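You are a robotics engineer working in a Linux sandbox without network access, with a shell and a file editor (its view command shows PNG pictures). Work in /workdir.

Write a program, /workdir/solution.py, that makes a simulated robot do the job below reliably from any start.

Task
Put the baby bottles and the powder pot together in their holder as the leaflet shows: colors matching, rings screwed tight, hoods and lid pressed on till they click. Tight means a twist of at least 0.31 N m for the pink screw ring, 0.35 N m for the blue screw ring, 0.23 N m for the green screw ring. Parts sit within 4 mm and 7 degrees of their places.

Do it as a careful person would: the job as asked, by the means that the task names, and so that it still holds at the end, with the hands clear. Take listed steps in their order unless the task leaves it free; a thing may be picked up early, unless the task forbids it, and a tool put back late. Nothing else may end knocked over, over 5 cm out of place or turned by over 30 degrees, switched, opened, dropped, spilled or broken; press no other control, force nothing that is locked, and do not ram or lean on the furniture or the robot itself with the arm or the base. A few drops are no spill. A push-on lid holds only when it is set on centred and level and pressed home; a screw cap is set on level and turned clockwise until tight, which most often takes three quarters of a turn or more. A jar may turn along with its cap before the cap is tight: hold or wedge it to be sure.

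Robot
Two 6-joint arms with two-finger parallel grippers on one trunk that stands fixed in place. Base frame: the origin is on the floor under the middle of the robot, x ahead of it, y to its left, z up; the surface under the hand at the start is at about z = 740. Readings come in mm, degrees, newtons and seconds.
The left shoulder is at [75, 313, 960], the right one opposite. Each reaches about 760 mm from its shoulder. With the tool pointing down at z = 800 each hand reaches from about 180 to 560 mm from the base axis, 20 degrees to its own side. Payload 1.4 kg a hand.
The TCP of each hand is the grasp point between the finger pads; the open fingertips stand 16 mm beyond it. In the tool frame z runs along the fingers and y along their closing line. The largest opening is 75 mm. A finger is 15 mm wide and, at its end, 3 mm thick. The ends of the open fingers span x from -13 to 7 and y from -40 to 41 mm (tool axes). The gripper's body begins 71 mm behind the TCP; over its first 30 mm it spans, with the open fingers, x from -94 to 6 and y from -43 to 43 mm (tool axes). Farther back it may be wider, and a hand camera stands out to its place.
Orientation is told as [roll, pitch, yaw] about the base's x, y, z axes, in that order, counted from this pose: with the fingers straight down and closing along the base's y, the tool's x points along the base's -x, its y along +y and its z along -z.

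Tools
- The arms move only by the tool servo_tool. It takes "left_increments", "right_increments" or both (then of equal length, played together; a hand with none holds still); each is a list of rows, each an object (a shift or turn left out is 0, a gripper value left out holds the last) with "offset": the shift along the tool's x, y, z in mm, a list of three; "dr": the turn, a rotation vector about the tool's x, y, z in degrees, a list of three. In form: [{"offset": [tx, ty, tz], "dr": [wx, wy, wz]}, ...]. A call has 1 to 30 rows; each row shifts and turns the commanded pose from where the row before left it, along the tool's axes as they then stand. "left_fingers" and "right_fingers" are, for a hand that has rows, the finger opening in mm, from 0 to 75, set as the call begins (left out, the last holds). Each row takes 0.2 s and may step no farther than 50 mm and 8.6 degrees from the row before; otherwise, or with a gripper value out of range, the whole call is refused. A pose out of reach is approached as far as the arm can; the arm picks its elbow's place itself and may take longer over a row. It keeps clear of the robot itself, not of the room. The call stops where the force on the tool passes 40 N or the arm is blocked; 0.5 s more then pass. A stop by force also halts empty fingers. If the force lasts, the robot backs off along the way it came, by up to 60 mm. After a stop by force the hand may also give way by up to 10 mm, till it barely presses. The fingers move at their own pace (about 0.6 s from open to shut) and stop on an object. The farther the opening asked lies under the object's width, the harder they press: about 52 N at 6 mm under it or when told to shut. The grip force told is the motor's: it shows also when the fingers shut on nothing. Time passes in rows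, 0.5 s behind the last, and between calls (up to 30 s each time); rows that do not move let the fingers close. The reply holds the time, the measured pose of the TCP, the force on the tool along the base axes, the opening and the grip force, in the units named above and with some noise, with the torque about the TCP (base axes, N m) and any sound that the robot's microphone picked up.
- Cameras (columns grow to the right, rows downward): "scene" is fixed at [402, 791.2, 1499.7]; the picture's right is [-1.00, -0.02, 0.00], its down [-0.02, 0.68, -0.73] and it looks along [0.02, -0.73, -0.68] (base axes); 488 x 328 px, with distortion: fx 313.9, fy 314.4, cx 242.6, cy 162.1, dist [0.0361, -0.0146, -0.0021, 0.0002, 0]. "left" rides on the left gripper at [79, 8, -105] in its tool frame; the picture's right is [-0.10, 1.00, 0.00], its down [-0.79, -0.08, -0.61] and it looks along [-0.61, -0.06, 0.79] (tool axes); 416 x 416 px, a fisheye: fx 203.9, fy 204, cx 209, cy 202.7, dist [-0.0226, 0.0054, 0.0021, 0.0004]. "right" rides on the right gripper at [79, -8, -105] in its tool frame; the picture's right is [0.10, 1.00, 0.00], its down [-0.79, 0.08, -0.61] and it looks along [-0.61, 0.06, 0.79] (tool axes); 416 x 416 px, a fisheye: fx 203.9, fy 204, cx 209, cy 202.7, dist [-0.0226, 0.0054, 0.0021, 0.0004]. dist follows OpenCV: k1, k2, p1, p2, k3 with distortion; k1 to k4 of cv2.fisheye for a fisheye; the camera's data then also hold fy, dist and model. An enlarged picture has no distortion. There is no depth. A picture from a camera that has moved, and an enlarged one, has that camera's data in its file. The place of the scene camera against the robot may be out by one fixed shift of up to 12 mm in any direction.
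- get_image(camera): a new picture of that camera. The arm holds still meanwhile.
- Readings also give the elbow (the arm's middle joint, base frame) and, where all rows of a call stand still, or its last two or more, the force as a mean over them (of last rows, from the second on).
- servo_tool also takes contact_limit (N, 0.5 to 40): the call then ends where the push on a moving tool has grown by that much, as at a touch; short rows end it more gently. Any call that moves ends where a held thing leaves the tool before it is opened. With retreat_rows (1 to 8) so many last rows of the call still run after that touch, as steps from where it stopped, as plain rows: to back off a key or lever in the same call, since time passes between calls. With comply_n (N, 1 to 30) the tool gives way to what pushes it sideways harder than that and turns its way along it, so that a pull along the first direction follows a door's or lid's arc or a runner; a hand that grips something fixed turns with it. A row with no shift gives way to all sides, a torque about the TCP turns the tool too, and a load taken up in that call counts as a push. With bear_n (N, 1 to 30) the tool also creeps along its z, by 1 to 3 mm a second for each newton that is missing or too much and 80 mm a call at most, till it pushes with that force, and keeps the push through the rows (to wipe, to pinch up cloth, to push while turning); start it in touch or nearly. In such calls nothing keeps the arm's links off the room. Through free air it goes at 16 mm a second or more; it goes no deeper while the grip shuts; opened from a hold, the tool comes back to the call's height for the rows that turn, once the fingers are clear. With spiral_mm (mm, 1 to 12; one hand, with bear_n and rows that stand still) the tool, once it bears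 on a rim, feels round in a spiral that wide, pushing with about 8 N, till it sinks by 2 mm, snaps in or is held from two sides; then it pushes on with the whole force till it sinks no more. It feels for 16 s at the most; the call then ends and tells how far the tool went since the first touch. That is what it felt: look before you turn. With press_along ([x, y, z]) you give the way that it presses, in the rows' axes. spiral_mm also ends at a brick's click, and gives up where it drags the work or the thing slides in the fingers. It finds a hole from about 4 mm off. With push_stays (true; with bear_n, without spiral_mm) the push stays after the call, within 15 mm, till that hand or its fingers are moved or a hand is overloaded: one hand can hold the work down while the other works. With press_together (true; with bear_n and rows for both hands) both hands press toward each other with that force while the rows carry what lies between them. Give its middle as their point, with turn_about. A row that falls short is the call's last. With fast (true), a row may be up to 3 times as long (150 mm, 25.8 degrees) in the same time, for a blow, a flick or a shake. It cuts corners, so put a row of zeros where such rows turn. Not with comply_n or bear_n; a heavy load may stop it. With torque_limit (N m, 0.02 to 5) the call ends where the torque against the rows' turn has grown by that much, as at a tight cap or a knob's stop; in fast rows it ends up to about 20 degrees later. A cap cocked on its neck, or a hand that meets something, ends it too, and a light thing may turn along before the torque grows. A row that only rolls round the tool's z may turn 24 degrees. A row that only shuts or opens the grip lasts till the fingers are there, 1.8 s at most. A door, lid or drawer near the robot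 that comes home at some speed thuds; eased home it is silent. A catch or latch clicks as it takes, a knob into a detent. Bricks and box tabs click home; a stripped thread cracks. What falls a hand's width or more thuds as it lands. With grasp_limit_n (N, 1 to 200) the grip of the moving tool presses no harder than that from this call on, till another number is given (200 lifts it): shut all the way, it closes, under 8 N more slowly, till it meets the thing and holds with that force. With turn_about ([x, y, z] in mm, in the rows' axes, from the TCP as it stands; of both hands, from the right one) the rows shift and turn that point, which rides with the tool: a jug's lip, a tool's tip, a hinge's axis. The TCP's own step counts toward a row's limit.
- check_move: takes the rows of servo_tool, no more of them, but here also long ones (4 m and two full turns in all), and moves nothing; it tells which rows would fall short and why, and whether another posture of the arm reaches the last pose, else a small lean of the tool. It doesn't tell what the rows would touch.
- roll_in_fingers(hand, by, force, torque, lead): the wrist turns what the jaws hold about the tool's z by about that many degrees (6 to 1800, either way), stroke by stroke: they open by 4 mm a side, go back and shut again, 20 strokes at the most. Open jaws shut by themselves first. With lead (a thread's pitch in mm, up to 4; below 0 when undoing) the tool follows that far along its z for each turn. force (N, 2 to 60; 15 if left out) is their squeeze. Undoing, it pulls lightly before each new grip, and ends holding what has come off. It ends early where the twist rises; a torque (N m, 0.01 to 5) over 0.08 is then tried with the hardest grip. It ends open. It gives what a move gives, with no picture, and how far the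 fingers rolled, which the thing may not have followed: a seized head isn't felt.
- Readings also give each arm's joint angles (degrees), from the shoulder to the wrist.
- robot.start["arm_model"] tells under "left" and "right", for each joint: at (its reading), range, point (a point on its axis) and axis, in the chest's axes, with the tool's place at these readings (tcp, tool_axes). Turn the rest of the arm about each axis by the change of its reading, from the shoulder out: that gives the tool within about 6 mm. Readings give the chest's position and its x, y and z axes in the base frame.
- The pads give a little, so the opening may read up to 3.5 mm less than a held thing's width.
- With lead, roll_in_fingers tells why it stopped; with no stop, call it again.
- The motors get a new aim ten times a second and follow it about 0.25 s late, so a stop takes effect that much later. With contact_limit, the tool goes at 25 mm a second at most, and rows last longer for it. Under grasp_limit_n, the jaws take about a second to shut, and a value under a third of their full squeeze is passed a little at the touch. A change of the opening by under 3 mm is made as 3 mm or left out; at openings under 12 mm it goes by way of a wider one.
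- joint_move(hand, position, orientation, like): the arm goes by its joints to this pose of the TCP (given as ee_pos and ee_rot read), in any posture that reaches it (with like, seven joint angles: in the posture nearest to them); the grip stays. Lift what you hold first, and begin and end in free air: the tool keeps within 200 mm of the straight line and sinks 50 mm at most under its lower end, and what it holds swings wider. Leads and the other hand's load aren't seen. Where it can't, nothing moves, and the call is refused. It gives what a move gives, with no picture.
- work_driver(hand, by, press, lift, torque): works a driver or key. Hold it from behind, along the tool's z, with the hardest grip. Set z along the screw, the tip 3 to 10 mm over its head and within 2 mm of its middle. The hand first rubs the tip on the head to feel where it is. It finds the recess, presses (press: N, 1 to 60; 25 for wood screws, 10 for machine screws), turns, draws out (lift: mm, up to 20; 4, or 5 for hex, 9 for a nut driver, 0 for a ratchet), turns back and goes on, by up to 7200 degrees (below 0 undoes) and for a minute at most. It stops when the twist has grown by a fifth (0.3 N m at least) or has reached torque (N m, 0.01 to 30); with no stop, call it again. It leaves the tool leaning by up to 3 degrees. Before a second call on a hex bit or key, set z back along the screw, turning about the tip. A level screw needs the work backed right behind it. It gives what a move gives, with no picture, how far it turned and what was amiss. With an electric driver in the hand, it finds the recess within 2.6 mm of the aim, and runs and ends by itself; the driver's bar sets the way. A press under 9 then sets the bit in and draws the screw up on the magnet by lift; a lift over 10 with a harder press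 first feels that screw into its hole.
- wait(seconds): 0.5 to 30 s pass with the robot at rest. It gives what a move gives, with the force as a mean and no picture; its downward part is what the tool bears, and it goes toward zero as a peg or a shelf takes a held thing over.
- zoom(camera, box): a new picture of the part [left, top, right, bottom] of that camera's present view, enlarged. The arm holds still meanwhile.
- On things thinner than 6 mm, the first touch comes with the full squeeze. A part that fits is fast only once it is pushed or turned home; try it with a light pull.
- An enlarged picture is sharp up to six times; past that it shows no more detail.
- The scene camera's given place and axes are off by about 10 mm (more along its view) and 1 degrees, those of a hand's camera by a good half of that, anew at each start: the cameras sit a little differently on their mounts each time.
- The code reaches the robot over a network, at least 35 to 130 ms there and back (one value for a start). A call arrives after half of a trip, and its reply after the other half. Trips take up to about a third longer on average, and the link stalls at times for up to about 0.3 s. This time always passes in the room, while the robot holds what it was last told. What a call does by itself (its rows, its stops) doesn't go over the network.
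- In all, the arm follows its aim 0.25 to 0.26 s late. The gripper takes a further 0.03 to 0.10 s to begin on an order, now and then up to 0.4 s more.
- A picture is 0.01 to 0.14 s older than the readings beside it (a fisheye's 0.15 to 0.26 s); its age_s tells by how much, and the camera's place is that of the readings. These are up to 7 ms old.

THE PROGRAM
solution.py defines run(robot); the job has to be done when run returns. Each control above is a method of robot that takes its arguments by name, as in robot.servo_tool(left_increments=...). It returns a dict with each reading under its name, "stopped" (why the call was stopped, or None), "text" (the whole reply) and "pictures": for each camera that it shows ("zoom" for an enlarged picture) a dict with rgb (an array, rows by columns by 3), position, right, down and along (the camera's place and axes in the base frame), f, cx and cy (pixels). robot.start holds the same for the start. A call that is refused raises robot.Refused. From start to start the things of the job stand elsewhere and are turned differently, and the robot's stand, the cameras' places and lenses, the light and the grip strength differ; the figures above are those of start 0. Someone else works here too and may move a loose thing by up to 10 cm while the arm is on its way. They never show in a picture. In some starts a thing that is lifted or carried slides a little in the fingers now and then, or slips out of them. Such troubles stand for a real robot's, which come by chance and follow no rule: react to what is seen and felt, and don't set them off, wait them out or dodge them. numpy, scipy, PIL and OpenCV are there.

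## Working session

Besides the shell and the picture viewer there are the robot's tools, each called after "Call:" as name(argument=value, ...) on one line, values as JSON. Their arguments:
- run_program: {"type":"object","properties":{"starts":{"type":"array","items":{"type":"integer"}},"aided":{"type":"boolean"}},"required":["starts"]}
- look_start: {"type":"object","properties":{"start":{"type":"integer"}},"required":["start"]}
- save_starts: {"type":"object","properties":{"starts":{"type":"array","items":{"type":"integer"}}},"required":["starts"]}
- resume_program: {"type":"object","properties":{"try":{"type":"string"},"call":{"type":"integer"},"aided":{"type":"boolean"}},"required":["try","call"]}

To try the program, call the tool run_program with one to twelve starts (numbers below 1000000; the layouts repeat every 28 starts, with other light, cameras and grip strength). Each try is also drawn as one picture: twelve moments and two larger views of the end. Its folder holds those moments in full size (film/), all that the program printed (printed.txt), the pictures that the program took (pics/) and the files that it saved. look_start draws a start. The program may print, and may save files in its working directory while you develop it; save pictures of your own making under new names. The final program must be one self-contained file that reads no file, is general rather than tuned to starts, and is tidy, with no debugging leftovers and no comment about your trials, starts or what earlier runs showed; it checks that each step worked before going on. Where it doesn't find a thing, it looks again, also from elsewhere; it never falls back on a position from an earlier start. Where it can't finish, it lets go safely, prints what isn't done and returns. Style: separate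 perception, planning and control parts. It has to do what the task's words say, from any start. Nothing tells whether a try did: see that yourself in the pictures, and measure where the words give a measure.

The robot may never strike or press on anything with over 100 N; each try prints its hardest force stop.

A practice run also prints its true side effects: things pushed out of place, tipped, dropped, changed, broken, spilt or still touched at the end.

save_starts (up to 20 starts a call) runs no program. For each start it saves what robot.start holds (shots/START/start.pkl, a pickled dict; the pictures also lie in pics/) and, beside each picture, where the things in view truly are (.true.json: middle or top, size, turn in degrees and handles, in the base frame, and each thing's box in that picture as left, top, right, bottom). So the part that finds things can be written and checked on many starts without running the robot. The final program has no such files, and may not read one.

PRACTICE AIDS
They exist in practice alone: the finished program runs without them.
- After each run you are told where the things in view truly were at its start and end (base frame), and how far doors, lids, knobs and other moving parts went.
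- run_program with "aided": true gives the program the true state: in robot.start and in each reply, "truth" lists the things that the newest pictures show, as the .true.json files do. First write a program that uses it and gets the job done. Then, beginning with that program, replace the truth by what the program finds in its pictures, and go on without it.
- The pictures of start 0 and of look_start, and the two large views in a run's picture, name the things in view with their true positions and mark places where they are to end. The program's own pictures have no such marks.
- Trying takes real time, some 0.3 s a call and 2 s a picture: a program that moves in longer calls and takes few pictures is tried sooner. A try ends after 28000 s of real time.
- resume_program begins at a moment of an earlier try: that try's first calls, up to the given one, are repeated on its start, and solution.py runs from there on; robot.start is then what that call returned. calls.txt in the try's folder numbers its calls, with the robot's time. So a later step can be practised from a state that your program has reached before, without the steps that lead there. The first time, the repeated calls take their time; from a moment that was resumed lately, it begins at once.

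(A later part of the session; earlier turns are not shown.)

```bash
cd /workdir && cat src/h_plan.py
```

```text
# =============================================================================
# Planning
# =============================================================================

LEANS = np.arange(-60.0, 71.0, 2.5)
SPINS = np.arange(0.0, 360.0, 10.0)
BODY_FRONT = 115.0
BLOCKER_COST = 8.0
HOP_COST = 3.0
WEDGE = 13.0


@dataclass
class Handling:
    """How a kind of part is gripped and set in its place."""
    height: float   # of the grip on the part's axis
    depth: float    # of the grip beyond the TCP
    floor: float    # the height on the part that the fingertips stay over
    width: float
    opening: float
    force: float
    early: float    # how far over its last height it is let go
    gate: float     # how far over that it has to be centred
    lift: float     # how far over that it is clear of its stack
    ease: float     # the lean of the tool that begins to make setting it in place harder

    def __post_init__(self):
        lean = LEANS[:, None] + 0 * SPINS
        tip = (FINGERTIP - self.depth) * np.cos(np.radians(lean)) + 8.0 * np.abs(np.sin(np.radians(lean)))
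        height = np.maximum(self.height, self.floor + tip)
        self.grasps = pose(height[..., None] * Z, tool_rotation(SPINS, lean)) @ pose(-self.depth * Z)


HANDLING = {
    "bottle": Handling(72.0, 8.0, 0.0, 51.3, 68, 40, 0.0, 30, 55, 28),
    "pot": Handling(40.0, 8.0, 30.0, 51.5, 68, 40, 0.0, 30, 55, 28),
    "vent": Handling(88.5, 8.0, 0.0, 33.5, 48, 22, 12.0, 0, 95, 40),
    "teat": Handling(9.0, 10.5, 4.5, 26.6, 44, 10, 0.0, 14, 40, 20),
    "ring": Handling(7.0, 10.5, 2.5, 51.3, 66, 45, 6.4, 16, 62, 18),
    "hood": Handling(24.0, 6.0, 10.0, 50.3, 66, 59, 0.0, 13, 56, 18),
    "lid": Handling(7.0, 10.5, 2.5, 51.3, 66, 59, 0.0, 13, 40, 18),
    "well": Handling(12.0, 8.0, 5.0, 63.7, 74, 59, 0.0, 0, 45, 45),
}


class Mishap(Exception):
    """A step did not go as planned."""


@dataclass
class Carry:
    """One hand takes a part and sets it down. grasp is the tool in the part's frame, end the tool's last pose."""
    hand: str
    part: Part
    grasp: np.ndarray
    goal: Part
    end: np.ndarray
    cost: float


def approach_height(part):
    """How far over its grasp the open fingers are clear of a part."""
    handling = HANDLING[part.kind]
    in_post = part.kind == "vent" and part.axis[2] > 0.9
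    return 95.0 if in_post else handling.lift if part.well else max(45.0, part.shape.height - handling.height + 22)


def strain(points):
    """A quick guess, for each hand, of how awkward it is to work at points on the table."""
    radius = np.array([length(flat(points - arm_base(hand))) for hand in SIDE])
    return (np.maximum(radius - 440, 0) / 90) ** 2 + (np.maximum(290 - radius, 0) / 60) ** 2


def longest_run(flags):
    """First index and length of the longest run of true flags round a circle."""
    twice = np.r_[flags, flags]
    return max(((i, int(np.argmin(np.r_[twice[i:i + len(flags)], False]))) for i in range(len(flags))),
               key=lambda run: run[1])


class Planner:
    """Chooses grasps, resting places and ways for the arms. site holds the wells as they are to stand."""

    def __init__(self, models, room, parts):
        self.models, self.room, self.parts = models, room, parts
        self.site = self.wells
        self.front = min(part.centre[0] for part in parts)

    @property
    def wells(self):
        return [part for part in self.parts if part.kind == "well"]

    def others(self, *parts):
        return [other for other in self.parts if other not in parts]

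    def later(self, part, well):
        """What will stand round a part when its turn comes."""
        step = STEPS.index(part.kind)
        stacks = [Part(kind, own.colour, pose()).seated(own) for own in self.site for kind in STACKS[own.colour]
                  if STEPS.index(kind) < step + (own is not well)]
        return self.site + stacks + [p for p in self.others(part) if p.loose and STEPS.index(p.kind) >= step]

    def gaps(self, hand, q, opening, obstacles, load=np.zeros((0, 3))):
        """How far the arm and its load stay from the table, the robot's body, the room and each obstacle."""
        middles, radii = gripper_balls(hand, opening)
        tools, joints = self.models[hand].tool(q), arm_chain(hand, q)[1]
        forearm = joints[:, 3:4] + np.array([[0.0], [0.25], [0.5]]) * (joints[:, 2:3] - joints[:, 3:4])
        points = np.concatenate([forearm, apply(tools, np.vstack([middles, load]))], 1)
        radii = np.r_[np.full(3, 38.0), radii, np.zeros(len(load))]
        gaps = np.full((3 + len(obstacles), len(q)), 99.0)
        gaps[0] = (points[..., 2] - TABLE - radii).min(1)
        gaps[1] = (points[..., 0] - BODY_FRONT - radii)[:, 3:].min(1)
        gaps[2] = (self.room.distance(points) - radii).min(1)
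        for row, part in zip(gaps[3:], obstacles):
            near = (length(points[:, ::3] - part.centre) < 150).any(1)
            row[near] = (part.shape.distance(apply(inverse(part.pose), points[near])) - radii).min(1)
        return gaps

    def rate(self, hand, tools, lift, opening, obstacles, ease):
        """The cost of working at each tool pose, coming down from lift mm above it; inf where that can't be."""
        q, high = (self.models[hand].joints(shifted(tools, height * Z)) for height in (0.0, lift))
        room = np.minimum(joint_room(q), joint_room(high))
        fit = (room > 2.5) & (np.minimum(q[..., 2], high[..., 2]) > 21) & (np.abs(tools[..., 2, 1]) < 0.4)
        costs = np.full(fit.shape, np.inf)
        if fit.any():
            q, gaps = q[fit], self.gaps(hand, q[fit], opening, obstacles)
            price = np.r_[np.inf, np.inf, [BLOCKER_COST if part.loose else np.inf for part in obstacles]]
            costs[fit] = ((angle_between(tools[fit][:, :3, 2], -Z) / ease) ** 2 + 3 * tools[fit][:, 2, 1] ** 2
                          + 1.5 * ramp(room[fit], 14, 2) ** 2 + 2 * ramp(q[:, 2], 55, 21) ** 2
                          + 0.3 * (q[:, 5] / 90) ** 2 + 2 * (ramp(gaps[1:], 16, 2) ** 2).sum(0)
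                          + np.where(gaps[1:] < 2, price[:, None], 0).sum(0) + np.where(gaps[0] < 1.5, np.inf, 0))
        return costs

    def picks(self, part, obstacles):
        """For each hand, the costs of taking the part or of setting it down there, by lean and spin."""
        handling = HANDLING[part.kind]
        tools = part.frame @ handling.grasps
        if part.kind == "well":
            tools[:, SPINS % 180 != 90] = np.nan
        return {hand: self.rate(hand, tools, approach_height(part), handling.opening, obstacles, 45) for hand in SIDE}

    def seats(self, goal, obstacles):
        handling = HANDLING[goal.kind]
        tools = shifted(goal.frame @ handling.grasps, handling.early * Z)
        return {hand: self.rate(hand, tools, handling.lift, handling.opening, obstacles, handling.ease)
                for hand in SIDE}

    @staticmethod
    def join(part, picks, goal, places):
        """The best carry. Both ends share the lean; only for the holder they share the spin, too."""
        handling, options = HANDLING[part.kind], []
        for hand in SIDE:
            rest = places[hand] if part.kind == "well" else places[hand].min(1, keepdims=True)
            total = picks[hand] + rest
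            lean, spin = np.unravel_index(total.argmin(), total.shape)
            last = spin if part.kind == "well" else places[hand][lean].argmin()
            end = shifted(goal.frame @ handling.grasps[lean, last], handling.early * Z * bool(goal.well))
            options.append(Carry(hand, part, handling.grasps[lean, spin], goal, end, total[lean, spin]))
        return min(options, key=lambda carry: carry.cost)

    def resting_places(self, part, well, reserved):
        """Free places on the table for a part on its way to a well, the most promising first."""
        spots = np.array(box(np.arange(self.front, 620, 22.0), np.arange(-500, 501, 22.0), [TABLE]))
        taken = np.vstack([other.skin for other in self.others(part) + self.site] + [reserved])
        margin = np.minimum(length(flat(spots[:, None] - taken)).min(1), self.room.space(spots) + 6) - part.shape.reach
        promise = ((strain(part.centre)[:, None] + 0.4 * strain(spots)).min(0) + length(spots - part.centre) / 600
                   + (strain(well.foot)[:, None] + strain(spots)).min(0) + 2 * ramp(margin, 70, 15) ** 2)
        promise[margin < 18] = np.inf
        while np.isfinite(promise.min()):
            spot = spots[promise.argmin()]
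            promise[length(spots - spot) < 40] = np.inf
            if part.kind != "vent":
                yield [part.at(pose(spot))]
                continue
            ways = [part.at(resting_pose(spot - 87 * direction(a), a, *USUAL_RESTS["vent"][0])) for a in SPINS[::2]]
            yield [way for way in ways if self.room.space(way.skin).min() > 10
                   and length(flat(way.skin[:, None] - taken)).min() > 14]

    def hop(self, part, well, picks=None, reserved=np.zeros((0, 3))):
        """The carry to a resting place from which the part gets to its well best, at the cost of both."""
        picks = picks or self.picks(part, self.others(part))
        later, goal = self.later(part, well), part.seated(well)
        seats, options = self.seats(goal, later), []
        for ways in itertools.islice(self.resting_places(part, well, reserved), 50):
            for rest in ways:
                carry = self.join(part, picks, rest, self.picks(rest, [p.at(p.pose) for p in self.others(part)]))
                if np.isfinite(carry.cost):
                    carry.cost += min(self.join(rest, self.picks(rest, later), goal, seats).cost, 15.0)
                    options.append(carry)
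            if len(options) >= (40 if part.kind == "vent" else 10):
                break
        return min(options, key=lambda carry: carry.cost, default=None)

    def well_for(self, part):
        """The well that a loose part is meant for; of like parts, the one farthest left gets the left well."""
        alike = sorted((p for p in self.parts if p.loose and p.name == part.name), key=lambda p: p.centre[1])
        filled = [p.well.colour for p in self.parts if p.kind == part.kind and p.well]
        wells = sorted((w for w in self.site if part.suits(w) and w.colour not in filled), key=lambda w: w.foot[1])
        return wells[alike.index(part)]

    def unblocked(self, carry, depth=0):
        """The carry itself or, where a loose part is in its way, the carry that takes that one aside."""
        if carry is None or not np.isfinite(carry.cost) or depth > 3:
            raise Mishap("there is no way to take it")
        obstacles = [part for part in self.others(carry.part) if part.loose]
        tools = np.array([carry.part.frame @ carry.grasp, carry.end])
        opening = HANDLING[carry.part.kind].opening
        gaps = self.gaps(carry.hand, self.models[carry.hand].joints(tools), opening, obstacles)[3:].min(1)
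        if gaps.min(initial=99) >= 2:
            return carry
        blocker = obstacles[gaps.argmin()]
        reserved = apply(tools, gripper_balls(carry.hand, opening)[0]).reshape(-1, 3)
        return self.unblocked(self.hop(blocker, self.well_for(blocker), None, reserved), depth + 1)

    def next_carry(self, part, hops):
        """The next carry on a loose part's way into the holder; hops tells how many it has had."""
        well, others = self.well_for(part), self.others(part)
        picks, goal = self.picks(part, others), part.seated(well)
        carry = self.join(part, picks, goal, self.seats(goal, others))
        if carry.cost > HOP_COST * (1 + hops) + min(costs.min() for costs in picks.values()):
            hop = self.hop(part, well, picks)
            if hop and hop.cost + HOP_COST * (1 + hops) < carry.cost:
                carry = hop
        return self.unblocked(carry)

    def rescue(self):
        """A carry that brings out a part which could not be taken once the holder is filled, if there is one."""
        for part in (p for p in self.parts if p.loose):
            well = self.well_for(part)
            later = min(costs.min() for costs in self.picks(part, self.later(part, well)).values())
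            if later > 5 and later > 2 + min(costs.min() for costs in self.picks(part, self.others(part)).values()):
                return self.unblocked(self.hop(part, well))
        return None

    def site_costs(self, feet):
        """For holders whose wells stand at the given feet, a guess of what the job would cost."""
        radius = np.array([length(flat(feet - arm_base(hand))) for hand in SIDE])
        screwing = ((np.maximum(radius - 440, 0) / 45) ** 2 + (np.maximum(290 - radius, 0) / 30) ** 2).min(0)
        costs = screwing[:, :3].sum(1) + 3 * (ramp(self.room.distance(feet + 60 * Z), 130, 50) ** 2).sum(1)
        for part in (p for p in self.parts if p.loose):
            there = strain(feet[:, WELL_ORDER.index(self.well_for(part).colour)])
            direct = (np.maximum(strain(part.centre)[:, None], there) + 2 * there).min(0)
            costs += np.minimum(direct, HOP_COST + strain(part.centre).min() + 2 * there.min(0))
            gap = length(flat(feet[:, :, None] - part.skin[::3])).min((1, 2)) - 50
            costs += HOP_COST * np.where(gap < 6, 1.0, 0.2 * ramp(gap, 50, 6))
        return costs

    def holder_carry(self):
        """Chooses where the holder is to stand and tells the next carry toward that; none if it stands well."""
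        wells = self.site = self.wells
        poses = np.array(box(np.arange(self.front, 540, 15.0), np.arange(-300, 301, 20.0), np.arange(-180, 180, 10.0)))
        feet = flat(poses)[:, None] + WELL_OFFSETS[:, None] * direction(poses[:, 2:]) + wells[0].foot[2] * Z
        swing = np.abs(wrap(poses[:, 2] - heading(wells[0].pose[:3, 0])))
        keep = (self.room.space(feet).min(1) > 48) & (swing < 115) & (feet[..., 0].min(1) >= self.front)
        costs = self.site_costs(feet[keep]) + 2 * HOP_COST + swing[keep] / 60
        staying = self.site_costs(np.array([[well.foot for well in wells]]))[0]
        picks = {index: self.picks(wells[index], self.others(*wells)) for index in (1, 2)}
        fixed = [part.at(part.pose) for part in self.others(*wells)]
        for place in poses[keep][np.argsort(costs)[:min(200, np.sum(costs < staying))]]:
            site = holder_wells(flat(place), place[2])
            in_way = [part for part in self.others(*wells)
                      if min(length(flat(part.skin - well.foot)).min() for well in site) < 56]
            rest = [part for part in self.others(*wells, *in_way)]
            carry = min((self.join(wells[i], picks[i], site[i], self.picks(site[i], rest)) for i in picks),
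                        key=lambda option: option.cost)
            if np.isfinite(carry.cost):
                self.site = site
                if not in_way:
                    return self.unblocked(carry)
                return self.unblocked(self.hop(in_way[0], self.well_for(in_way[0])))
        return None

    def route(self, hand, start, goal, opening, obstacles, load, upright=None):
        """Joint angles on a clear way through the air. upright is an axis of the tool that has to stay so."""
        model, best = self.models[hand], (-np.inf, None)
        up, back = np.array([0, -1, 0, 1, 0, 0]), np.array([0, -1.5, 1.2, 0.3, 0, 0])
        detours = [0 * up, 6 * up, 13 * up, 12 * back, 22 * up, 24 * back, 32 * up]
        for first, second in sorted(itertools.product(range(len(detours)), repeat=2), key=sum):
            knots = np.clip([start + detours[first], goal + detours[second]], JOINT_MIN + 2, JOINT_MAX - 2)
            path = np.vstack([start, paced(hand, np.vstack([start, knots, goal]), 20.0)])
            tools = model.tool(path)
            if upright is not None:
                level = model.joints(turned(tools, align(tools[:, :3, :3] @ upright, Z), tools[:, :3, 3]))[1:-1]
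                path[1:-1] = np.where(joint_room(level)[:, None] > 0, level, path[1:-1])
            gaps = self.gaps(hand, path, opening, obstacles, load)
            gone = np.r_[0, np.cumsum(length(np.diff(tools[:, :3, 3], axis=0)))]
            wanted = np.minimum(np.minimum(gaps[:, :1] + 0.1 * gone, gaps[:, -1:] + 0.1 * gone[::-1][0] - 0.1 * gone), 25)
            score = (gaps - wanted).min() + 3
            if score > best[0]:
                best = (score, path[1:])
            if score >= 0:
                break
        if best[0] < -15:
            raise Mishap("there is no clear way")
        return best[1]

    def stroke(self, ring):
        """The hand and the tool poses of the best clockwise stroke round a ring."""
        handling, options = HANDLING["ring"], []
        tools = ring.frame @ handling.grasps[(LEANS >= 0) & (LEANS <= 45) & (LEANS % 5 == 0)]
        obstacles = [part for part in self.others(ring) if part.well is not ring.well]
        for hand in SIDE:
            for row, costs in zip(tools, self.rate(hand, tools, 50.0, handling.opening, obstacles, 25)):
                first, count = longest_run(costs < min(costs.min() + 3, BLOCKER_COST))
                run = (first + np.arange(count))[::-1][:21] % len(SPINS)
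                if count > 4:
                    options.append((600 / (10 * len(run) - 10) + costs[run].mean(), hand, row[run]))
        if not options:
            raise Mishap("there is no room to turn it")
        return min(options, key=lambda option: option[0])[1:]

    def wedge(self, hand, ring, stroke):
        """Where in the stroke to grip, and the axis to lean the bottle about so that it jams in its well."""
        obstacles = [part for part in self.others(ring) if part.well is not ring.well]
        foot, options = ring.foot - SEATS["ring"] * Z, []
        for sign in (-1, 1):
            axis = sign * ring.well.pose[:3, 1]
            q = self.models[hand].joints(turned(stroke, turn(WEDGE * axis), foot))
            gaps = self.gaps(hand, np.nan_to_num(q), HANDLING["ring"].width, obstacles).min(0)
            merit = np.minimum(gaps, 8) - 4 * ramp(joint_room(q), 15, 0) - 99 * (joint_room(q) < 1)
            slant = np.abs(stroke[:, :3, 1] @ axis)
            options += [(merit[i:i + 5].min() - 4 * abs(slant[i + 1] - 0.7), stroke[i], axis)
                        for i in range(len(stroke) - 4)]
        return max(options, key=lambda option: option[0])[1:]
```

```bash
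cd /workdir && cat src/c_vision.py src/d_calibration.py
```

```text
# =============================================================================
# Perception: pictures, colours and the fitting of shapes
# =============================================================================

# Hue and its tolerance, and the saturations at which a colour begins and ends. They are measured in
# log-chroma about grey, after the table's wood has been brought to its usual tint.
WOOD_TINT = np.array([0.19, -0.30])
COLOURS = {"pink": (14, 30, 0.24, 9), "blue": (143, 22, 0.25, 9), "teal": (191, 20, 0.28, 9),
           "green": (232, 22, 0.28, 9), "yellow": (283, 14, 0.62, 9), "amber": (298, 11, 0.53, 0.95)}


def log_chroma(rgb):
    logs = np.log(rgb + 4.0)
    return np.stack([logs[..., 0] - logs[..., 1], logs[..., 2] - logs[..., 1]], -1)


def sample(image, pixels):
    pixels = np.asarray(pixels, np.float32)
    rows = pixels.reshape(len(pixels), -1, 2)
    values = cv2.remap(image, rows[..., 0], rows[..., 1], cv2.INTER_LINEAR, borderMode=cv2.BORDER_REPLICATE)
    return values.reshape(pixels.shape[:-1] + image.shape[2:])


class Lens:
    def __init__(self, data):
        self.focal = np.array([data["f"], data.get("fy", data["f"])], float)
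        self.middle = np.array([data["cx"], data["cy"]], float)
        self.fisheye = data.get("model") == "fisheye"
        self.dist = np.array(data["dist"][:4], float) if self.fisheye else np.zeros(4)
        self.size = np.array(data["rgb"].shape[1::-1], float)

    def bent(self, angle):
        return angle * (1 + np.polyval(self.dist[::-1], angle ** 2) * angle ** 2)

    def project(self, v):
        if self.fisheye:
            plane = unit(v[..., :2]) * self.bent(np.arctan2(length(v[..., :2]), v[..., 2]))[..., None]
        else:
            plane = v[..., :2] / np.maximum(v[..., 2:], 1e-3)
        return plane * self.focal + self.middle

    def rays(self, pixels):
        plane = (np.asarray(pixels, float) - self.middle) / self.focal
        if not self.fisheye:
            return unit(np.concatenate([plane, np.ones_like(plane[..., :1])], -1))
        angle = seen = length(plane)[..., None]
        for _ in range(4):
            angle = angle + seen - self.bent(angle)
        return np.concatenate([unit(plane) * np.sin(angle), np.cos(angle)], -1)

    def covers(self, pixels, margin=3.0):
        inside = np.all((pixels >= margin) & (pixels <= self.size - 1 - margin), -1)
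        return inside & (length(pixels - self.middle) < 222 - margin) if self.fisheye else inside


class Picture:
    """A hand camera's picture with its lens, its colour maps and the arm's state when it was taken."""

    def __init__(self, data, arm):
        self.lens, self.model, self.q, self.slack = Lens(data), arm.model, arm.q, arm.slack
        self.rgb = cv2.GaussianBlur(data["rgb"].astype(np.float32), (0, 0), 0.7)
        self.gripper = gripper_blocks(arm.opening)
        self.maps = {}
        self.locate()

    def locate(self):
        self.tool = self.model.tool(self.q, self.slack)
        self.camera = self.tool @ self.model.mount
        self.eye = self.camera[:3, 3]

    def pixel_size(self, point):
        return length(point - self.eye) / self.lens.focal[0]

    def pixels(self, points):
        return self.lens.project(apply(inverse(self.camera), points))

    def rays(self, pixels):
        return self.lens.rays(pixels) @ self.camera[:3, :3].T

    def on_level(self, pixels, z):
        rays = self.rays(pixels)
        return self.eye + rays * ((z - self.eye[2]) / np.minimum(rays[..., 2:], -1e-3))

    def paint(self, part):
        return self.colour(part.colour, part.shape.vivid)

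    def colour(self, name, vivid=1.0):
        """How much each pixel looks like the colour, from 0 to 1."""
        if (name, vivid) not in self.maps:
            chroma = log_chroma(self.rgb) - self.model.tint + WOOD_TINT
            strength, light = length(chroma), self.rgb.max(-1)
            if name == "wood":
                match = ramp(length(chroma - WOOD_TINT), 0.15, 0.08)
            elif name == "cream":
                match = ramp(length(chroma - 0.45 * WOOD_TINT), 0.16, 0.08) * ramp(light, 55, 75)
            elif name == "grey":
                match = ramp(strength, 0.4, 0.25)
            else:
                hue, spread, low, high = COLOURS[name]
                match = ramp(np.abs(wrap(heading(chroma) - hue)), 1.4 * spread, 0.7 * spread)
                match *= ramp(strength / vivid - low, -0.09, 0.09) * ramp(strength - high, 0.09, -0.09)
                match *= ramp(light, 25, 45)
            self.maps[name, vivid] = match.astype(np.float32)
        return self.maps[name, vivid]

    def hidden(self, points, others=()):
        """Which points lie behind the gripper or behind one of the given parts."""
        covered = np.zeros(len(points), bool)
        rays = unit(points - self.eye)
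        for body, place in [(block, self.tool) for block in self.gripper] + [(p.shape, p.pose) for p in others]:
            local = inverse(place)
            eye = apply(local, self.eye)
            near = ~covered & (length(np.cross(rays @ place[:3, :3], body.middle - eye)) < body.span)
            if near.any():
                covered[near] = body.hit(eye, apply(local, points[near]) - eye)[0] < 0.997
        return covered

    def grid(self, step):
        columns, rows = (np.arange(step / 2 - 0.5, size, step) for size in self.lens.size)
        return np.stack(np.meshgrid(columns, rows), -1)

    def open_view(self, parts=()):
        """A mask of the pixels that show neither the gripper nor one of the parts."""
        pixels = self.grid(4)
        blocked = self.hidden(self.eye + 900.0 * self.rays(pixels.reshape(-1, 2))).reshape(pixels.shape[:2])
        blocked = ndimage.binary_dilation(blocked | ~self.lens.covers(pixels)).astype(np.uint8)
        blocked = cv2.resize(blocked, self.rgb.shape[1::-1], interpolation=cv2.INTER_NEAREST)
        for part in parts:
            if self.sees(part.centre, -30):
                hull = cv2.convexHull(np.round(self.pixels(part.skin)).astype(np.int32))
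                cv2.fillConvexPoly(blocked, hull, 1)
                cv2.polylines(blocked, [hull], True, 1, int(8 / self.pixel_size(part.centre)) + 1)
        return blocked == 0

    def sees(self, point, margin=3.0):
        return (point - self.eye) @ self.camera[:3, 2] > 10 and self.lens.covers(self.pixels(point), margin)


@dataclass
class Outline:
    """Edge points of a part as a picture should show them."""
    points: np.ndarray
    pixels: np.ndarray
    normals: np.ndarray
    coloured: np.ndarray
    share: float


@dataclass
class Fit:
    """The motion that lays parts on a picture, how well their edges then agree and how much of them shows."""
    motion: np.ndarray
    quality: float = 0.0
    share: float = 0.0


def outline(picture, part, others=()):
    """The visible edges; the normal of a colour edge points away from the colour."""
    shape, eye = part.shape, apply(inverse(part.pose), picture.eye)
    points, tangents = shape.edges(eye, max(2.5 * picture.pixel_size(part.centre), 1.6))
    world = apply(part.pose, points)
    pixels = picture.pixels(world)
    normals = unit(picture.pixels(apply(part.pose, points + 0.1 * tangents)) - pixels)[:, ::-1] * [1, -1]
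    sight = points - eye
    reach, _ = shape.hit(eye, sight * (1 - 1.0 / length(sight))[:, None])
    paint, face = [], []
    for sign in (-1, 1):
        t, segment = shape.hit(eye, picture.rays(pixels + 1.6 * sign * normals) @ part.pose[:3, :3])
        paint.append(np.isfinite(t) & shape.painted[segment])
        face.append(np.where(np.isfinite(t), segment, -1))
    normals[paint[1] & ~paint[0]] *= -1
    own = (reach > 1) & (face[0] != face[1])
    shown = own & picture.lens.covers(pixels)
    shown[shown] = ~picture.hidden(world[shown], others)
    return Outline(world[shown], pixels[shown], normals[shown], (paint[0] != paint[1])[shown],
                   shown.sum() / max(own.sum(), 1))


def best_shift(picture, edges, reach):
    """The shift in the picture that best lays the colour edges of (part, outline) pairs on the colours' borders."""
    step = max(1.0, reach / 14)
    line = np.arange(-reach, reach + 0.01, step)
    shifts = np.stack(np.meshgrid(line, line), -1).reshape(-1, 1, 2)
    pick = slice(None, None, sum(edge.coloured.sum() for _, edge in edges) // 100 + 1)
    scores = []
    for part, edge in edges:
        if edge.coloured.any():
            pixels, gap = edge.pixels[edge.coloured][pick], max(1.5, step) * edge.normals[edge.coloured][pick]
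            match = picture.paint(part)
            scores.append(sample(match, shifts + pixels - gap) - sample(match, shifts + pixels + gap))
    return shifts[np.argmax(np.hstack(scores).mean(1) - 0.05 * length(shifts[:, 0]) / reach), 0]


def find_edges(picture, part, edge, reach):
    """For each model point: how far along its normal the picture's edge lies, and how clear it is."""
    offsets = np.arange(-np.ceil(reach) - 2.5, np.ceil(reach) + 2.6, 0.5)
    line = edge.pixels[:, None] + offsets[:, None] * edge.normals[:, None]
    rgb, match = sample(picture.rgb, line), sample(picture.paint(part), line)
    change = length(rgb[:, 6:-4] - rgb[:, 4:-6]) / (rgb.mean((1, 2))[:, None] + 15)
    border = np.clip(match[:, :-10] - match[:, 10:], 0, 1)
    offsets = offsets[5:-5]
    gate = np.where(edge.coloured[:, None], 0.15 + border, 1.0)
    score = np.sqrt(change) * gate * np.exp(-0.5 * (offsets / (1.2 * reach)) ** 2)
    score[:, 1:-1] *= (change[:, 1:-1] >= change[:, :-2]) & (change[:, 1:-1] >= change[:, 2:])
    best = score[:, 1:-1].argmax(1) + 1
    rows = np.arange(len(best))
    before, peak, after = (change[rows, best + k] for k in (-1, 0, 1))
    fine = np.clip(0.5 * (before - after) / np.minimum(before - 2 * peak + after, -1e-6), -1, 1)
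    clear = ramp(peak, 0.015, 0.06) * (score[rows, best] > 0)
    trust = np.where(edge.coloured, 0.2 + 0.8 * ramp(border[rows, best], 0, 0.5), 0.5)
    return offsets[best] + 0.5 * fine, clear * trust


def fit_parts(picture, parts, search, spread, tilt=0.0, others=(), axes=np.eye(3), pivot=None):
    """Fits parts, as one rigid body, to the picture's edges, from a guess that is off by up to search mm.

    spread and tilt tell how far the body may shift along each of the axes and turn about them, at the pivot.
    """
    doubts = (np.maximum(np.broadcast_to(v, 3), 1e-3) for v in (spread, tilt))
    prior = block_diag(*(axes @ np.diag(doubt ** -2.0) @ axes.T for doubt in doubts))
    pivot = np.mean([part.centre for part in parts], 0) if pivot is None else pivot
    pixel = picture.pixel_size(pivot)
    state = np.zeros(6)

    def motion():
        return shifted(turned(pose(), turn(state[3:]), pivot), state[:3])

    def visible_edges():
        now = [part.at(motion() @ part.pose) for part in parts]
        edges = [(part, outline(picture, part, [*others, *(p for p in now if p is not part)])) for part in now]
        return [(part, edge) for part, edge in edges if len(edge.points)]

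    edges = visible_edges()
    if search > 2.5 * pixel and sum(edge.coloured.sum() for _, edge in edges) >= 8:
        wanted = picture.rays(picture.pixels(pivot) + best_shift(picture, edges, search / pixel))
        across = (np.eye(3) - np.outer(wanted, wanted)) / 0.05
        state[:3] = np.linalg.solve(across + prior[:3, :3], across @ (picture.eye - pivot))
    for reach in np.geomspace(max(3.0, min(search, 3.5) / pixel), 2.0, 5):
        edges = visible_edges()
        if sum(len(edge.points) for _, edge in edges) < 12:
            return Fit(pose())
        found = [find_edges(picture, part, edge, reach) for part, edge in edges]
        offset, clear = (np.concatenate(column) for column in zip(*found))
        points, pixels, normals, coloured = (np.concatenate([getattr(edge, key) for _, edge in edges])
                                             for key in ("points", "pixels", "normals", "coloured"))
        slope = np.stack([np.sum((picture.pixels(points + 0.1 * a) - pixels) * normals, 1) / 0.1
                          for a in np.eye(3)], 1)
        slope, step = np.c_[slope, np.radians(1.0) * np.cross(points - pivot - state[:3], slope)], np.zeros(6)
        for width in (reach, 0.6 * reach, 0.4 * reach, 0.4 * reach):
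            miss = offset - slope @ step
            weight = clear / (1 + (miss / width) ** 2) ** 2 * min(1.0, 60.0 / len(clear)) / 0.5 ** 2
            normal = slope.T @ (weight[:, None] * slope)
            step = np.linalg.solve(normal + prior, slope.T @ (weight * offset) - prior @ state)
        state += step
    close = np.abs(offset - slope @ step) < max(0.8, 0.4 / pixel)
    judged = coloured if coloured.sum() >= 8 else np.ones(len(close), bool)
    return Fit(motion(), float(np.mean((clear * close)[judged])), max(edge.share for _, edge in edges))


def overlap(picture, part, others=()):
    """How well the colour fills the part's painted faces, and only those, from 0 to 1."""
    shape = part.shape
    corners = picture.pixels(apply(part.pose, box([-shape.radius, shape.radius], [-shape.radius, shape.radius],
                                                  [0, shape.height])))
    lines = np.linspace(corners.min(0) - 2, corners.max(0) + 2, 40 if shape.height > 90 else 26)
    pixels = np.stack(np.meshgrid(*lines.T), -1).reshape(-1, 2)
    rays = picture.rays(pixels)
    t, segment = shape.hit(apply(inverse(part.pose), picture.eye), rays @ part.pose[:3, :3])
    on = np.isfinite(t)
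    points = picture.eye + rays * np.where(on, t - 0.5, length(part.centre - picture.eye) + 60)[:, None]
    shown = picture.lens.covers(pixels) & ~picture.hidden(points, others)
    painted = on & shape.painted[segment]
    if (painted & shown).sum() < 6:
        return 0.0
    match = sample(picture.paint(part), pixels[:, None])[:, 0] * shown
    stray = match[~painted] * np.where(on[~painted], 0.3, 1.0)
    return float(match[painted].sum() / ((painted & shown).sum() + stray.sum()))


# =============================================================================
# Perception: where the hands and their cameras truly are
# =============================================================================

def camera_pose(data):
    u, _, v = np.linalg.svd(np.c_[data["right"], data["down"], data["along"]])
    return pose(data["position"], u @ v)


def wood_tint(pictures):
    """The colour of the table ahead of the robot, in log-chroma. It stands in for a grey card."""
    ahead = np.array(box(np.arange(380, 620, 6.0), np.arange(-220, 220, 6.0), [TABLE]))
    pixels = [(picture, picture.pixels(ahead)) for picture in pictures]
    rgb = np.vstack([sample(picture.rgb, at[:, None])[picture.lens.covers(at), 0] for picture, at in pixels])
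    chroma = log_chroma(rgb)
    warm = (np.abs(chroma[:, 0] - 0.25) < 0.2) & (np.abs(chroma[:, 1] + 0.4) < 0.28) & (rgb.mean(1) > 60)
    return np.median(chroma[warm], 0) if warm.sum() > 500 else WOOD_TINT


def fit_mount(nominal, shots):
    """The camera's pose on the tool, from pictures of the empty fingers given as (data, opening)."""
    points, tangents = (np.vstack(v) for v in zip(*(along(edge, 1.5) for edge in FINGER_EDGES)))
    tangents = np.vstack([tangents, tangents * [-1, 1, -1]])
    views = [(Lens(data), cv2.GaussianBlur(data["rgb"].max(-1).astype(np.float32), (0, 0), 0.6),
              finger_points(points, opening)) for data, opening in shots]

    def mount(x):
        return pose(nominal[:3, 3] + x[:3], turn(x[3:]) @ nominal[:3, :3])

    def seen(x, lens, edge):
        pixels = lens.project(apply(inverse(mount(x)), edge))
        ahead = lens.project(apply(inverse(mount(x)), edge + 0.1 * tangents))
        return pixels, unit(ahead - pixels)[:, ::-1] * [1, -1]

    def contrast(x):
        lens, light, edge = views[0]
        pixels, normals = seen(x, lens, edge)
        inside, outside = (sample(light, (pixels + k * normals)[:, None]) + 10 for k in (-3, 3))
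        return np.mean(np.log(outside / inside))

    shifts = box(np.arange(-14, 15, 2.0), np.arange(-14, 15, 2.0), np.arange(-15, 16, 5.0))
    x = max((np.r_[nominal[:3, :3] @ shift, 0, 0, 0] for shift in shifts), key=contrast)
    for reach in (8, 6, 4, 3, 3):
        found = []
        for lens, light, edge in views:
            pixels, normals = seen(x, lens, edge)
            offsets = np.arange(-reach - 1, reach + 1.01, 0.25)
            line = sample(light, pixels[:, None] + offsets[:, None] * normals[:, None])
            rise = line[:, 8:] - line[:, :-8]
            best, rows = rise.argmax(1), np.arange(len(edge))
            weight = ramp(rise[rows, best], 12, 35) * (line[rows, np.maximum(best - 2, 0)] < 85) * lens.covers(pixels)
            found.append((pixels + offsets[best + 4][:, None] * normals, normals, weight / 0.7))

        def misfit(v):
            misses = [np.sum((seen(v, lens, edge)[0] - at) * normals, 1) * weight
                      for (lens, _, edge), (at, normals, weight) in zip(views, found)]
            return np.concatenate(misses + [v / [5, 5, 5, 0.4, 0.4, 0.4]])

        x = least_squares(misfit, x, loss="soft_l1").x
    return mount(x)


class ArmModel:
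    """Turns joint readings into the tool's true pose and back; it also knows its camera's mount and tint.

    The errors are, in turn: joint offsets, joint sag per N m, the base's shift and lean, the tool's shift and lean.
    """
    USUAL = np.array([0, 0, 0, 0, 0, 0, 0, 0.03, 0, 0.3, 0, 0, 0, 0, 0, 0, 0, 0, 0, 0, 0, 0, 0, 0], float)
    SPREAD = np.array([0.7, 0.8, 1.2, 2.2, 2.2, 2.2, 0.01, 0.04, 0.15, 0.4, 0.5, 0.01,
                       10, 8, 5, 0.2, 0.4, 0.01, 1, 1, 2, 0.3, 0.3, 0.3])
    PLAY = np.array([0.16, 0.045, 0.025, 0.05, 0.06, 0.06])

    def __init__(self, hand, mount):
        self.hand, self.mount = hand, mount
        self.errors, self.tint = self.USUAL.copy(), WOOD_TINT

    def joint_error(self, q, slack):
        return self.errors[:6] + self.errors[6:12] * gravity_load(self.hand, q) - self.PLAY * slack

    def ends(self):
        base = turned(pose(), turn(self.errors[15:18]), arm_base(self.hand))
        return shifted(base, self.errors[12:15]), pose(self.errors[18:21], turn(self.errors[21:24]))

    def tool(self, q, slack=0.0):
        base, tip = self.ends()
        return base @ forward(self.hand, q + self.joint_error(q, slack)) @ tip

    def joints(self, tool, slack=0.0):
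        base, tip = self.ends()
        q = inverse_kinematics(self.hand, inverse(base) @ tool @ inverse(tip))
        return q - self.joint_error(q - self.errors[:6], slack)
```

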